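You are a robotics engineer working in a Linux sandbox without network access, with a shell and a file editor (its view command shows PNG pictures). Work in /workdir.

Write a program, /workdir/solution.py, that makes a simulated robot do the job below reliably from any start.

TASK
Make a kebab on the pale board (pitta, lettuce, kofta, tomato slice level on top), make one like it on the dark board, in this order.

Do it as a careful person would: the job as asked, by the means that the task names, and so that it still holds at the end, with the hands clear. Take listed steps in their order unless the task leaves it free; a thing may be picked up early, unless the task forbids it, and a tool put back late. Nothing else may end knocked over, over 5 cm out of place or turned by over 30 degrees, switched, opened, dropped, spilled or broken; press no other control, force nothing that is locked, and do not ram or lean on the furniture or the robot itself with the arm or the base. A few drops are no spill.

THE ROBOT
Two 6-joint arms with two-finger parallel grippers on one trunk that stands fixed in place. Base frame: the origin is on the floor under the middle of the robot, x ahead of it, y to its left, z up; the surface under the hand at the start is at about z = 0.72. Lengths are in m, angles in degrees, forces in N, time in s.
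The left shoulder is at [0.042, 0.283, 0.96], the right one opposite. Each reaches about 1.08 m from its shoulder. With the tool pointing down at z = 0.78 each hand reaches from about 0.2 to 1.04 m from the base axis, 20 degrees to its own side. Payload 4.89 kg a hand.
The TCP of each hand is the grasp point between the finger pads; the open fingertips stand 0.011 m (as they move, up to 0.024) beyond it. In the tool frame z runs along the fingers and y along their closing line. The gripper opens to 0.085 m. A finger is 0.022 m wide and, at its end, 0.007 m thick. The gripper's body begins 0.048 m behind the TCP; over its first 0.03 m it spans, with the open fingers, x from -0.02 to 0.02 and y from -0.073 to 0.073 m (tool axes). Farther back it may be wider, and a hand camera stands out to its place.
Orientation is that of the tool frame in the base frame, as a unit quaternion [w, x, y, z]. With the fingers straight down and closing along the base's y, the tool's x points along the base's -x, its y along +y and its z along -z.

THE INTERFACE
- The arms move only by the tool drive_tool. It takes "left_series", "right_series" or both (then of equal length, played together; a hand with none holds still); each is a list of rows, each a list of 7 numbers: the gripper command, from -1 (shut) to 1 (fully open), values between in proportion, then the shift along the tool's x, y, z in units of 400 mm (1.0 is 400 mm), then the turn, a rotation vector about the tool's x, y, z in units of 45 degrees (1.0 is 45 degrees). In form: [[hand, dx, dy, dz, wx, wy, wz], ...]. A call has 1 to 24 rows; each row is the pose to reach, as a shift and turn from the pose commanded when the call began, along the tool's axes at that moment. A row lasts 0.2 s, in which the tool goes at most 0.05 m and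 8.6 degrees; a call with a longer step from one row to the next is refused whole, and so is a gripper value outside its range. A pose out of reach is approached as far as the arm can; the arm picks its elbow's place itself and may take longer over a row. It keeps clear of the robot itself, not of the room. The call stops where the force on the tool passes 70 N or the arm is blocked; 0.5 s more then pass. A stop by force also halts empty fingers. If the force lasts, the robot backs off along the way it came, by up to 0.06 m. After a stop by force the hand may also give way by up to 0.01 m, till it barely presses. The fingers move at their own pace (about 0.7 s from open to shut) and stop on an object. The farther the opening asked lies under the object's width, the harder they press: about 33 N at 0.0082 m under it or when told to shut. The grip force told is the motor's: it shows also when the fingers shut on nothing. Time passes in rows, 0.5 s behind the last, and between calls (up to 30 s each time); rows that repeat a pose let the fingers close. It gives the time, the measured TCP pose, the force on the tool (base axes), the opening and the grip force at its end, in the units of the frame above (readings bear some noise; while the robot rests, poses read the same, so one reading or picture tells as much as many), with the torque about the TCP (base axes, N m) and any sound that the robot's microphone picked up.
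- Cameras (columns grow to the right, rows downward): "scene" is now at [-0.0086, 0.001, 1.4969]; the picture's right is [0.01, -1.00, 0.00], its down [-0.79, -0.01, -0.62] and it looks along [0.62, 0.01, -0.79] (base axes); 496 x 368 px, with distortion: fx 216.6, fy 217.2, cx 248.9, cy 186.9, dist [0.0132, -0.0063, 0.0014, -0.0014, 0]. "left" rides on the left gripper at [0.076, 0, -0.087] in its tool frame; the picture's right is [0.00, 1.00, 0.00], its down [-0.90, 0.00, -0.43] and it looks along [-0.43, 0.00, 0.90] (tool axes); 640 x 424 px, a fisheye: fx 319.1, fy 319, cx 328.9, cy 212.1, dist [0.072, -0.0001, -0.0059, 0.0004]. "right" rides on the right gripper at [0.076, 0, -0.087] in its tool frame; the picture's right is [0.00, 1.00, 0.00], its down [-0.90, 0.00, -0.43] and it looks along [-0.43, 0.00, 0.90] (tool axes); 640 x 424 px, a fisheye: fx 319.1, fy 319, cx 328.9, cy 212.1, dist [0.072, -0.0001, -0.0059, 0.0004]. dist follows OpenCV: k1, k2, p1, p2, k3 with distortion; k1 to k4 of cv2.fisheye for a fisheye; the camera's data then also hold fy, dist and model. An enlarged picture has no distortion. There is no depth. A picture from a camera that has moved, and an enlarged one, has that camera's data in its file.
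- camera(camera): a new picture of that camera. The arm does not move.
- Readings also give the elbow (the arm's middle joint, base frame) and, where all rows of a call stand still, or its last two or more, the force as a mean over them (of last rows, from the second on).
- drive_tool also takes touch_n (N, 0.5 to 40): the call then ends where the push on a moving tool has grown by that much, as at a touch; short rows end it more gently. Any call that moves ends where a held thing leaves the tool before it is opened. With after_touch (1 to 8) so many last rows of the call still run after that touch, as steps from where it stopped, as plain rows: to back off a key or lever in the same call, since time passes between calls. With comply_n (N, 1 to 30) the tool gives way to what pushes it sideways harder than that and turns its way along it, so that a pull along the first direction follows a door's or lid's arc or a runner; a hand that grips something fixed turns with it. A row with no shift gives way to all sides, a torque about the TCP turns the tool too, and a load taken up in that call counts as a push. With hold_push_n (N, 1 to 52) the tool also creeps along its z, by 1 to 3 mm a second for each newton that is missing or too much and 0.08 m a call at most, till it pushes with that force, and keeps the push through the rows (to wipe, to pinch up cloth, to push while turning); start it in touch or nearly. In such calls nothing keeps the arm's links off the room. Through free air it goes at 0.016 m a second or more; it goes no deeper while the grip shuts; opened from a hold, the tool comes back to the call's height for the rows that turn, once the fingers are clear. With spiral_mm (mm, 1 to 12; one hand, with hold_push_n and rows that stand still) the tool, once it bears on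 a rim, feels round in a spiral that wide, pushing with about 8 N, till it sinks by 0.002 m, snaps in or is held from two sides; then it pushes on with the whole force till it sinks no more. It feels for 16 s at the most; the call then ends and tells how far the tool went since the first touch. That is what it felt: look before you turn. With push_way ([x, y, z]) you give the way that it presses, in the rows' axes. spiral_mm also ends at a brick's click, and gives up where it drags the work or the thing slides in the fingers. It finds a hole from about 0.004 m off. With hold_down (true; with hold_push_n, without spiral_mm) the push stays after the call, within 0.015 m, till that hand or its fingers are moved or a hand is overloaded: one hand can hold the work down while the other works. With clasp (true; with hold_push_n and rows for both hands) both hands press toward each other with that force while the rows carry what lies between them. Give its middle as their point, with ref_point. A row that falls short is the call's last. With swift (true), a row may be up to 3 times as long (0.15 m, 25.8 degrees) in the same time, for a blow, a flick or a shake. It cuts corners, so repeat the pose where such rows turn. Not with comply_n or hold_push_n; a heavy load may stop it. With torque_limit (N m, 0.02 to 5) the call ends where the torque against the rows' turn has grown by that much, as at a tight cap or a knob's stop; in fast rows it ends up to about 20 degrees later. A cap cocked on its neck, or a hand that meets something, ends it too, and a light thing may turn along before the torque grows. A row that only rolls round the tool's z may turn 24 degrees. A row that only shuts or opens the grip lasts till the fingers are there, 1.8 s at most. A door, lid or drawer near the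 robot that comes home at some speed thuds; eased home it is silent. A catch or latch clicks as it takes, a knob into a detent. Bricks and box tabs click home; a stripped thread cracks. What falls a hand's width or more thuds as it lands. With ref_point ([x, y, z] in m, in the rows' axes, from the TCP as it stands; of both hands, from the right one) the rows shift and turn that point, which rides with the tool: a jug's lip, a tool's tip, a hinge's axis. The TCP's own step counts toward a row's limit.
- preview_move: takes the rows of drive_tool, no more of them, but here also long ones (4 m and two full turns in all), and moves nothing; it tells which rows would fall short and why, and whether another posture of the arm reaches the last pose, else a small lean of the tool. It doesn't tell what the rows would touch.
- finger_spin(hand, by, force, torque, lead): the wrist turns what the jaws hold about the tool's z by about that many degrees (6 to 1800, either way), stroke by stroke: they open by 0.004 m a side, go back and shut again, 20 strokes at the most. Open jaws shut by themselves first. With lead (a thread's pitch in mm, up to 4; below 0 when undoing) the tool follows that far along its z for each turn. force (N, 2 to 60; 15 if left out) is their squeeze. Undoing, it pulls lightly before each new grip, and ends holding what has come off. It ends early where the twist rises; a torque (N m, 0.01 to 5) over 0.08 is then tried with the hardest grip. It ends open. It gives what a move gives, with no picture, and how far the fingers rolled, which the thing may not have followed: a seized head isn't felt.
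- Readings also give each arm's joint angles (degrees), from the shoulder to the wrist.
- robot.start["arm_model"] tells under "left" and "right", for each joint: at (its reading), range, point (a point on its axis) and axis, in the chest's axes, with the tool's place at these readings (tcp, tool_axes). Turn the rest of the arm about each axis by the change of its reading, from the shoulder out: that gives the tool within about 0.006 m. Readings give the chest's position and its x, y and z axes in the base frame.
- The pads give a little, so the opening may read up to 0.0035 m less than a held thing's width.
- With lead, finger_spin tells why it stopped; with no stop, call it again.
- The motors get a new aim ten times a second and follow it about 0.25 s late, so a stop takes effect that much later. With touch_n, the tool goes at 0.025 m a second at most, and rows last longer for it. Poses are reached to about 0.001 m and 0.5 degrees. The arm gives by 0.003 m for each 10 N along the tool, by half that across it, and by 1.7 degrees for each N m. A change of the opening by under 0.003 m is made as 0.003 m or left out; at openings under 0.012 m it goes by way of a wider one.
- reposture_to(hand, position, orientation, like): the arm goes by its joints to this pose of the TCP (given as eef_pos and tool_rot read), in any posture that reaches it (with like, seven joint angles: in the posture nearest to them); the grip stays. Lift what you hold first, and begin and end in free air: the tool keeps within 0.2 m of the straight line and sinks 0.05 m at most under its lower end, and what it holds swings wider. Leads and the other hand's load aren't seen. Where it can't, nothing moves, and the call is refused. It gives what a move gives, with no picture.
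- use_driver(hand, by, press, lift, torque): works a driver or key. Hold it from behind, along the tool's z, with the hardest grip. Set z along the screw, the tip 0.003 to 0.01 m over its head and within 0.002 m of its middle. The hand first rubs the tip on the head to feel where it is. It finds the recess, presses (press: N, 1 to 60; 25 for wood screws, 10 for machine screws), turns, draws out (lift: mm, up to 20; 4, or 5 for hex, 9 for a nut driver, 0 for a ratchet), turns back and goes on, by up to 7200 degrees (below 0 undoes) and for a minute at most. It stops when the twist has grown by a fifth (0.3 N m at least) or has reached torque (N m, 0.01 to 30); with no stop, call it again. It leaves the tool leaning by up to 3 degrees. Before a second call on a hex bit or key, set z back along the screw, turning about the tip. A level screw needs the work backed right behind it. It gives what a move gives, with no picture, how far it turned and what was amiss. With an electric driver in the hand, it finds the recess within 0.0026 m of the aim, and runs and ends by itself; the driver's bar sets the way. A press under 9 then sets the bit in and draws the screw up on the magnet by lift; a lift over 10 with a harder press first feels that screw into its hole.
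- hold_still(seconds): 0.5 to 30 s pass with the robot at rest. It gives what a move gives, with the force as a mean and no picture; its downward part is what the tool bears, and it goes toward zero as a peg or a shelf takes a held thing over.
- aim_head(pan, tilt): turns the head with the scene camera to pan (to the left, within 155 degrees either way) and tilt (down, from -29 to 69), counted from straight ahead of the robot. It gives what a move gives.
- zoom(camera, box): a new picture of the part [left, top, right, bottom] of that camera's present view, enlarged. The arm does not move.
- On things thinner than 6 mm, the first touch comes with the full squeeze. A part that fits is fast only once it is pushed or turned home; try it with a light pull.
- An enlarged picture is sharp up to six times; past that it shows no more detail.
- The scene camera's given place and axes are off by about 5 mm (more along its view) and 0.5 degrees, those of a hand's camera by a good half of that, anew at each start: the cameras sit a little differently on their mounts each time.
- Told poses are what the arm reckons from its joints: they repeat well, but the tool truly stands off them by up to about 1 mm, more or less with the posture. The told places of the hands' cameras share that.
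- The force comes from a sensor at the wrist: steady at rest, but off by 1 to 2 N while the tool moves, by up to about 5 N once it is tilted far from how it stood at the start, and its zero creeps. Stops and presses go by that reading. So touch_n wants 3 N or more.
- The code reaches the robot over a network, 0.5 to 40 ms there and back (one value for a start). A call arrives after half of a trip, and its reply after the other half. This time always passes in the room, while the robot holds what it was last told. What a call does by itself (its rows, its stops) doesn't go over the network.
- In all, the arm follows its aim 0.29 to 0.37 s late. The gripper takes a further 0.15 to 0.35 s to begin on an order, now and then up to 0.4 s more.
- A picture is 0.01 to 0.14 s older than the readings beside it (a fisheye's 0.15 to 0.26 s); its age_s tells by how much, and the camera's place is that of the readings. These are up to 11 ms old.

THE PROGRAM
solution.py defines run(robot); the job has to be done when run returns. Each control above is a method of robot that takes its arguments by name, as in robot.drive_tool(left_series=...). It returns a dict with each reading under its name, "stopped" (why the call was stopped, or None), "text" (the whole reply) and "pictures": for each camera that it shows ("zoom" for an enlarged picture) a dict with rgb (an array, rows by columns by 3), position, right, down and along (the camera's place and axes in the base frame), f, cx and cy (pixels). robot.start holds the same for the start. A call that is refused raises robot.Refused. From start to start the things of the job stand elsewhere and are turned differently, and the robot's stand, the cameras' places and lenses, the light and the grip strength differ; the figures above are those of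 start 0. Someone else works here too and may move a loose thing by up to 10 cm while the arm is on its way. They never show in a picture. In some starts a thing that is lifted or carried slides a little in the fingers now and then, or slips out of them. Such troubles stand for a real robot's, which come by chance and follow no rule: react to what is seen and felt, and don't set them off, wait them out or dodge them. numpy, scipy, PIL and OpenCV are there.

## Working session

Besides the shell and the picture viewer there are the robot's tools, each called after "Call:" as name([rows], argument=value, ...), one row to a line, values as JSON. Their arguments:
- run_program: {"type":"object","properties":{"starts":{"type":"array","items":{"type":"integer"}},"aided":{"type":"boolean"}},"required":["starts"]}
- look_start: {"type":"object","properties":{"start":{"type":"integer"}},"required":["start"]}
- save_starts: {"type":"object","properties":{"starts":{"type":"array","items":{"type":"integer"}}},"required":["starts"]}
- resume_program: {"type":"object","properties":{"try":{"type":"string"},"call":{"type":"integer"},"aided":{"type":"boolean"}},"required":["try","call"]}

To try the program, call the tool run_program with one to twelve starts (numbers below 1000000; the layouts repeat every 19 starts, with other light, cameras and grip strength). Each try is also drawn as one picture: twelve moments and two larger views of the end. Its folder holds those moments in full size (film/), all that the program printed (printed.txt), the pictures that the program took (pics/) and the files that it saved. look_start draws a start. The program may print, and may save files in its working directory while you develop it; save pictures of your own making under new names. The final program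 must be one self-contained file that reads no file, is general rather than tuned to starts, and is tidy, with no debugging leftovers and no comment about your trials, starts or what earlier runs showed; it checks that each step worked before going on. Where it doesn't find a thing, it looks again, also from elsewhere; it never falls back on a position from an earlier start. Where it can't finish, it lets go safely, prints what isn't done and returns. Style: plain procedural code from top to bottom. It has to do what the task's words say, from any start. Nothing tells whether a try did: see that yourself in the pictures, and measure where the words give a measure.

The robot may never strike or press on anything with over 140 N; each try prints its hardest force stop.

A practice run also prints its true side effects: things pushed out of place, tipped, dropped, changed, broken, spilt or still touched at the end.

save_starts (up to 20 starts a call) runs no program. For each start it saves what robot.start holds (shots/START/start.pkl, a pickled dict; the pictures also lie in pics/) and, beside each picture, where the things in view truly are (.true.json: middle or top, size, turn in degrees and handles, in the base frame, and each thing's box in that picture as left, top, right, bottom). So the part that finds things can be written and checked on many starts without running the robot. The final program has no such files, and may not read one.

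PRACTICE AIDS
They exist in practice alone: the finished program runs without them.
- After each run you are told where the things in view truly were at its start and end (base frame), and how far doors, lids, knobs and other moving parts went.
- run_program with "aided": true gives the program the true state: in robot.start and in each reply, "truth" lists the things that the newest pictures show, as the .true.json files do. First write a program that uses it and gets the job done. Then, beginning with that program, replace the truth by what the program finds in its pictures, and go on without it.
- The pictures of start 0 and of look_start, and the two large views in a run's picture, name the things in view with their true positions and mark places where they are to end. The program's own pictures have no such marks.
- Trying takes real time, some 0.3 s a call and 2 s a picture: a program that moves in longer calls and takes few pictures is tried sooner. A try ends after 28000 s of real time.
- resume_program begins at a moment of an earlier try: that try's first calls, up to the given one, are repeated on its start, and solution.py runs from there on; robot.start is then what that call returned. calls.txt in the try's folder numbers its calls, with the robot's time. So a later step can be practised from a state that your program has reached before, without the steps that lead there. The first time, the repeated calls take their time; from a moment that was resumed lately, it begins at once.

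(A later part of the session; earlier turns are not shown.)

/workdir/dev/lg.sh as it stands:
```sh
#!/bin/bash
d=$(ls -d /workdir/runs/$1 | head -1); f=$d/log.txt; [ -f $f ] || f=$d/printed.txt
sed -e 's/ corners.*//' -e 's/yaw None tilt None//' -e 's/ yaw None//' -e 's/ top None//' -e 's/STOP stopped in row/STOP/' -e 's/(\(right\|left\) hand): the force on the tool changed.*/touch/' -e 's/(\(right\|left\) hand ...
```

```bash
cd /workdir/dev; ./lg.sh 035_start19 | sed -n '1,32p'; echo ......; ./lg.sh 035_start19 | awk '/#7[4-9] /{f=1} /#98 /{f=0} f' | head -60
```

```text
 TRUTH t=0.0 warm pitta [0.524, 0.403, 0.751] top 0.755
 TRUTH t=0.0 warm pitta [0.839, 0.341, 0.751] top 0.755
 TRUTH t=0.0 leaf [0.555, -0.323, 0.732] yaw -89.0 tilt 0
 TRUTH t=0.0 leaf [0.653, -0.321, 0.732] yaw -89.0 tilt 2
 TRUTH t=0.0 lamb kofta [0.401, -0.33, 0.734] top 0.744
 TRUTH t=0.0 lamb kofta [0.473, -0.331, 0.733] top 0.743
 TRUTH t=0.0 tomato slice [0.738, -0.039, 0.729] top 0.733
 TRUTH t=0.0 tomato slice [0.709, -0.109, 0.729] top 0.733
 TRUTH t=0.0 pale board [0.622, 0.167, 0.729] yaw -87.0 tilt 0
 TRUTH t=0.0 dark board [0.485, -0.055, 0.729] yaw 168.0 tilt 0
 TRUTH t=0.0 white fillings tray [0.531, -0.325, 0.726] yaw -89.0 tilt 0
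 TRUTH t=0.0 slatted trivet [0.524, 0.403, 0.734] yaw -83.0 tilt 0
 TRUTH t=0.0 white tomato dish [0.724, -0.074, 0.724] yaw -112.0 tilt 0
 TRUTH t=0.0 slatted trivet [0.839, 0.341, 0.734] yaw -71.0 tilt 0
 mount_error: [ 0.0012 -0.0013 -0.0027]
 mount_error: [-0.0015 0.0002 -0.0006]
 #1 t=3.3 l x10 p [0.4494, 0.56, 1.0104] w 0.0851 gf 0.1 
 #2 t=5.5 r x8 p [0.4495, -0.5596, 1.0108] w 0.0851 gf 0.0 
 survey: 
 pitta [0.523 0.4 ] yaw 100 z 0.7480 fit 0.71 | err [-1. -3.] tz 0.751
 pitta [0.838 0.34 ] yaw 110 z 0.7480 fit 0.65 | err [-1. -1.] tz 0.751
 lettuce [ 0.559 -0.324] yaw 89 z 0.7240 fit 0.72 | err [ 4. -1.] tz 0.732 yaw -89.0
 lettuce [ 0.658 -0.321] yaw 90 z 0.7240 fit 0.72 | err [5. 0.] tz 0.732 yaw -89.0
 kofta [ 0.476 -0.329] yaw 93 z 0.7240 fit 0.57 | err [3. 2.] tz 0.733
 kofta [ 0.404 -0.33 ] yaw 92 z 0.7240 fit 0.49 | err [3. 0.] tz 0.734
 tomato [ 0.739 -0.039] yaw 0 z 0.7240 fit 0.61 | err [1. 0.] tz 0.729
 tomato [ 0.71 -0.11] yaw 0 z 0.7240 fit 0.60 | err [ 1. -1.] tz 0.729
 pale board [0.62 0.164] yaw 93 z 0.7200 fit 0.65 | err [-2. -3.] tz 0.729 yaw -87.0
 dark board [ 0.483 -0.056] yaw 168 z 0.7200 fit 0.78 | err [-2. -1.] tz 0.729 yaw 168.0
 #5 t=10.2 l x5 p [0.5526, 0.4059, 0.8987] w 0.0851 gf 0.1 
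 spot: HEAP [0.5233 0.4117] area 0.0125
 inspect: HEAP [0.5233 0.4117] area 0.0125
......
 #74 t=117.2 l x11 p [0.8653, 0.3518, 0.8976] w 0.0851 gf 0.2 
 spot: pitta [0.8394 0.3403] yaw 109 z 0.7480 fit 0.67 | err [ 0.4 -0.7] tz 0.751
 inspect: pitta [0.8394 0.3403] yaw 109 z 0.7480 fit 0.67 | err [ 0.4 -0.7] tz 0.751
 #76 t=119.5 l x3 p [0.8298, 0.4597, 0.829] w 0.0851 gf 0.1 
 measure_rim: ((0.087), (0.751))
 find_overhang: {rim: array([0.8111, 0.4226]), z: (0.751), azimuth: (289.0), slant: 0, radius: (0.087), lean: (-60.0)}
 #79 t=122.1 l x9 p [0.8042, 0.4414, 0.8043] w 0.0465 gf 0.0 
 #80 t=125.6 l x14 p [0.8126, 0.4175, 0.7639] w 0.0465 gf 0.1 
 #81 t=127.1 l x1 p [0.8107, 0.4237, 0.7659] w 0.0283 gf 0.0 
 #82 t=128.6 l x1 p [0.8086, 0.4276, 0.7626] w 0.0143 gf 0.2 
 #83 t=130.1 l x1 p [0.8087, 0.4284, 0.7625] w 0.0008 gf 26.1 
 scoop_pitta: True
 #84 t=133.4 l x13 p [0.8452, 0.3227, 0.9763] w 0.0008 gf 25.9 
 TRUTH t=133.4 warm pitta [0.844, 0.328, 0.851] top 0.964
 lift_pitta: True
 #86 t=137.1 l x15 p [0.4826, -0.0565, 0.9761] w 0.0008 gf 25.4 
 TRUTH t=137.1 warm pitta [0.48, -0.059, 0.848] top 0.964
 follow_stack: True dark board [ 0.484 -0.058] yaw 168 z 0.7200 fit 0.78 | err [-1. -3.] tz 0.729 yaw 168.0
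 TRUTH t=None warm pitta [0.493, -0.057, 0.848] top 0.964
 #89 t=138.5 l x3 p [0.5588, -0.0737, 0.9756] w 0.0008 gf 26.1 
 TRUTH t=138.5 warm pitta [0.552, -0.074, 0.848] top 0.963
 #90 t=143.3 l x21 p [0.3957, -0.0389, 0.7622] w 0.0008 gf 26.6 
 TRUTH t=143.3 warm pitta [0.483, -0.059, 0.742] top 0.753
 #91 t=144.8 l x1 p [0.404, -0.0405, 0.7689] w 0.0221 gf 0.0 
 #92 t=146.5 l x5 p [0.3643, -0.0324, 0.7726] w 0.0221 gf 0.0 
 #93 t=148.4 l x6 p [0.379, -0.0354, 0.8234] w 0.0221 gf 0.0 
 leave_pitta: True
 #95 t=150.8 l x5 p [0.4906, -0.0281, 0.8885] w 0.0851 gf 0.1 
 spot: HEAP [ 0.484 -0.0533] area 0.0107
 inspect: HEAP [ 0.484 -0.0533] area 0.0107
 choose_pinch: [ 0.568 -0.092] az 155
```

```bash
cd /workdir/dev; cat vr.py; ls ../runs/035_start19/ | tr '\n' ' ' | cut -c1-600
```

```text
import pickle,cv2,sys,numpy as np
cols=int(sys.argv[1]); W=1560//cols; ims=[]
for n in sys.argv[2:]:
    if not n.isdigit(): d=n; continue
    im=cv2.imdecode(pickle.load(open(f'/workdir/runs/{d}/view{int(n):03d}.pkl','rb'))['png'],1)[...,::-1]
    im=cv2.resize(im,(W,W*424//640),interpolation=cv2.INTER_AREA).copy(); cv2.putText(im,d+' '+n,(3,14),0,.5,(0,255,255),1); ims.append(im)
while len(ims)%cols: ims.append(ims[0]*0)
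cv2.imwrite('/tmp/a.png',np.vstack([np.hstack(ims[i:i+cols]) for i in range(0,len(ims),cols)]))
calls.txt film film.png log.txt pics printed.txt solution.py view004.pkl view006.pkl view014.pkl view021.pkl view023.pkl view026.pkl view028.pkl view034.pkl view040.pkl view042.pkl view044.pkl view050.pkl view056.pkl view058.pkl view060.pkl view066.pkl view072.pkl view075.pkl view077.pkl view087.pkl view094.pkl view096.pkl view104.pkl view111.pkl view113.pkl view115.pkl view123.pkl view130.pkl view135.pkl view142.pkl view147.pkl view154.pkl view160.pkl view168.pkl view175.pkl view177.pkl view179.pkl view187.pkl view194.pkl view196.pkl view203.pkl view205.pkl view213.pkl view220.pkl view225.pkl
```

```bash
cd /workdir/dev; ls ../runs/035_start20/ | tr '\n' ' ' | cut -c1-500; python vr.py 3 035_start19 6 94 96 130 160 205
```

```text
calls.txt film film.png log.txt pics printed.txt solution.py view004.pkl view006.pkl view008.pkl view020.pkl view028.pkl view031.pkl view034.pkl view036.pkl view042.pkl view048.pkl view050.pkl view052.pkl view058.pkl view064.pkl view067.pkl view069.pkl view075.pkl view082.pkl view085.pkl view087.pkl view097.pkl view104.pkl view106.pkl view113.pkl view121.pkl view128.pkl view130.pkl view132.pkl view134.pkl view136.pkl view145.pkl view152.pkl view154.pkl view156.pkl view164.pkl view171.pkl view173
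```

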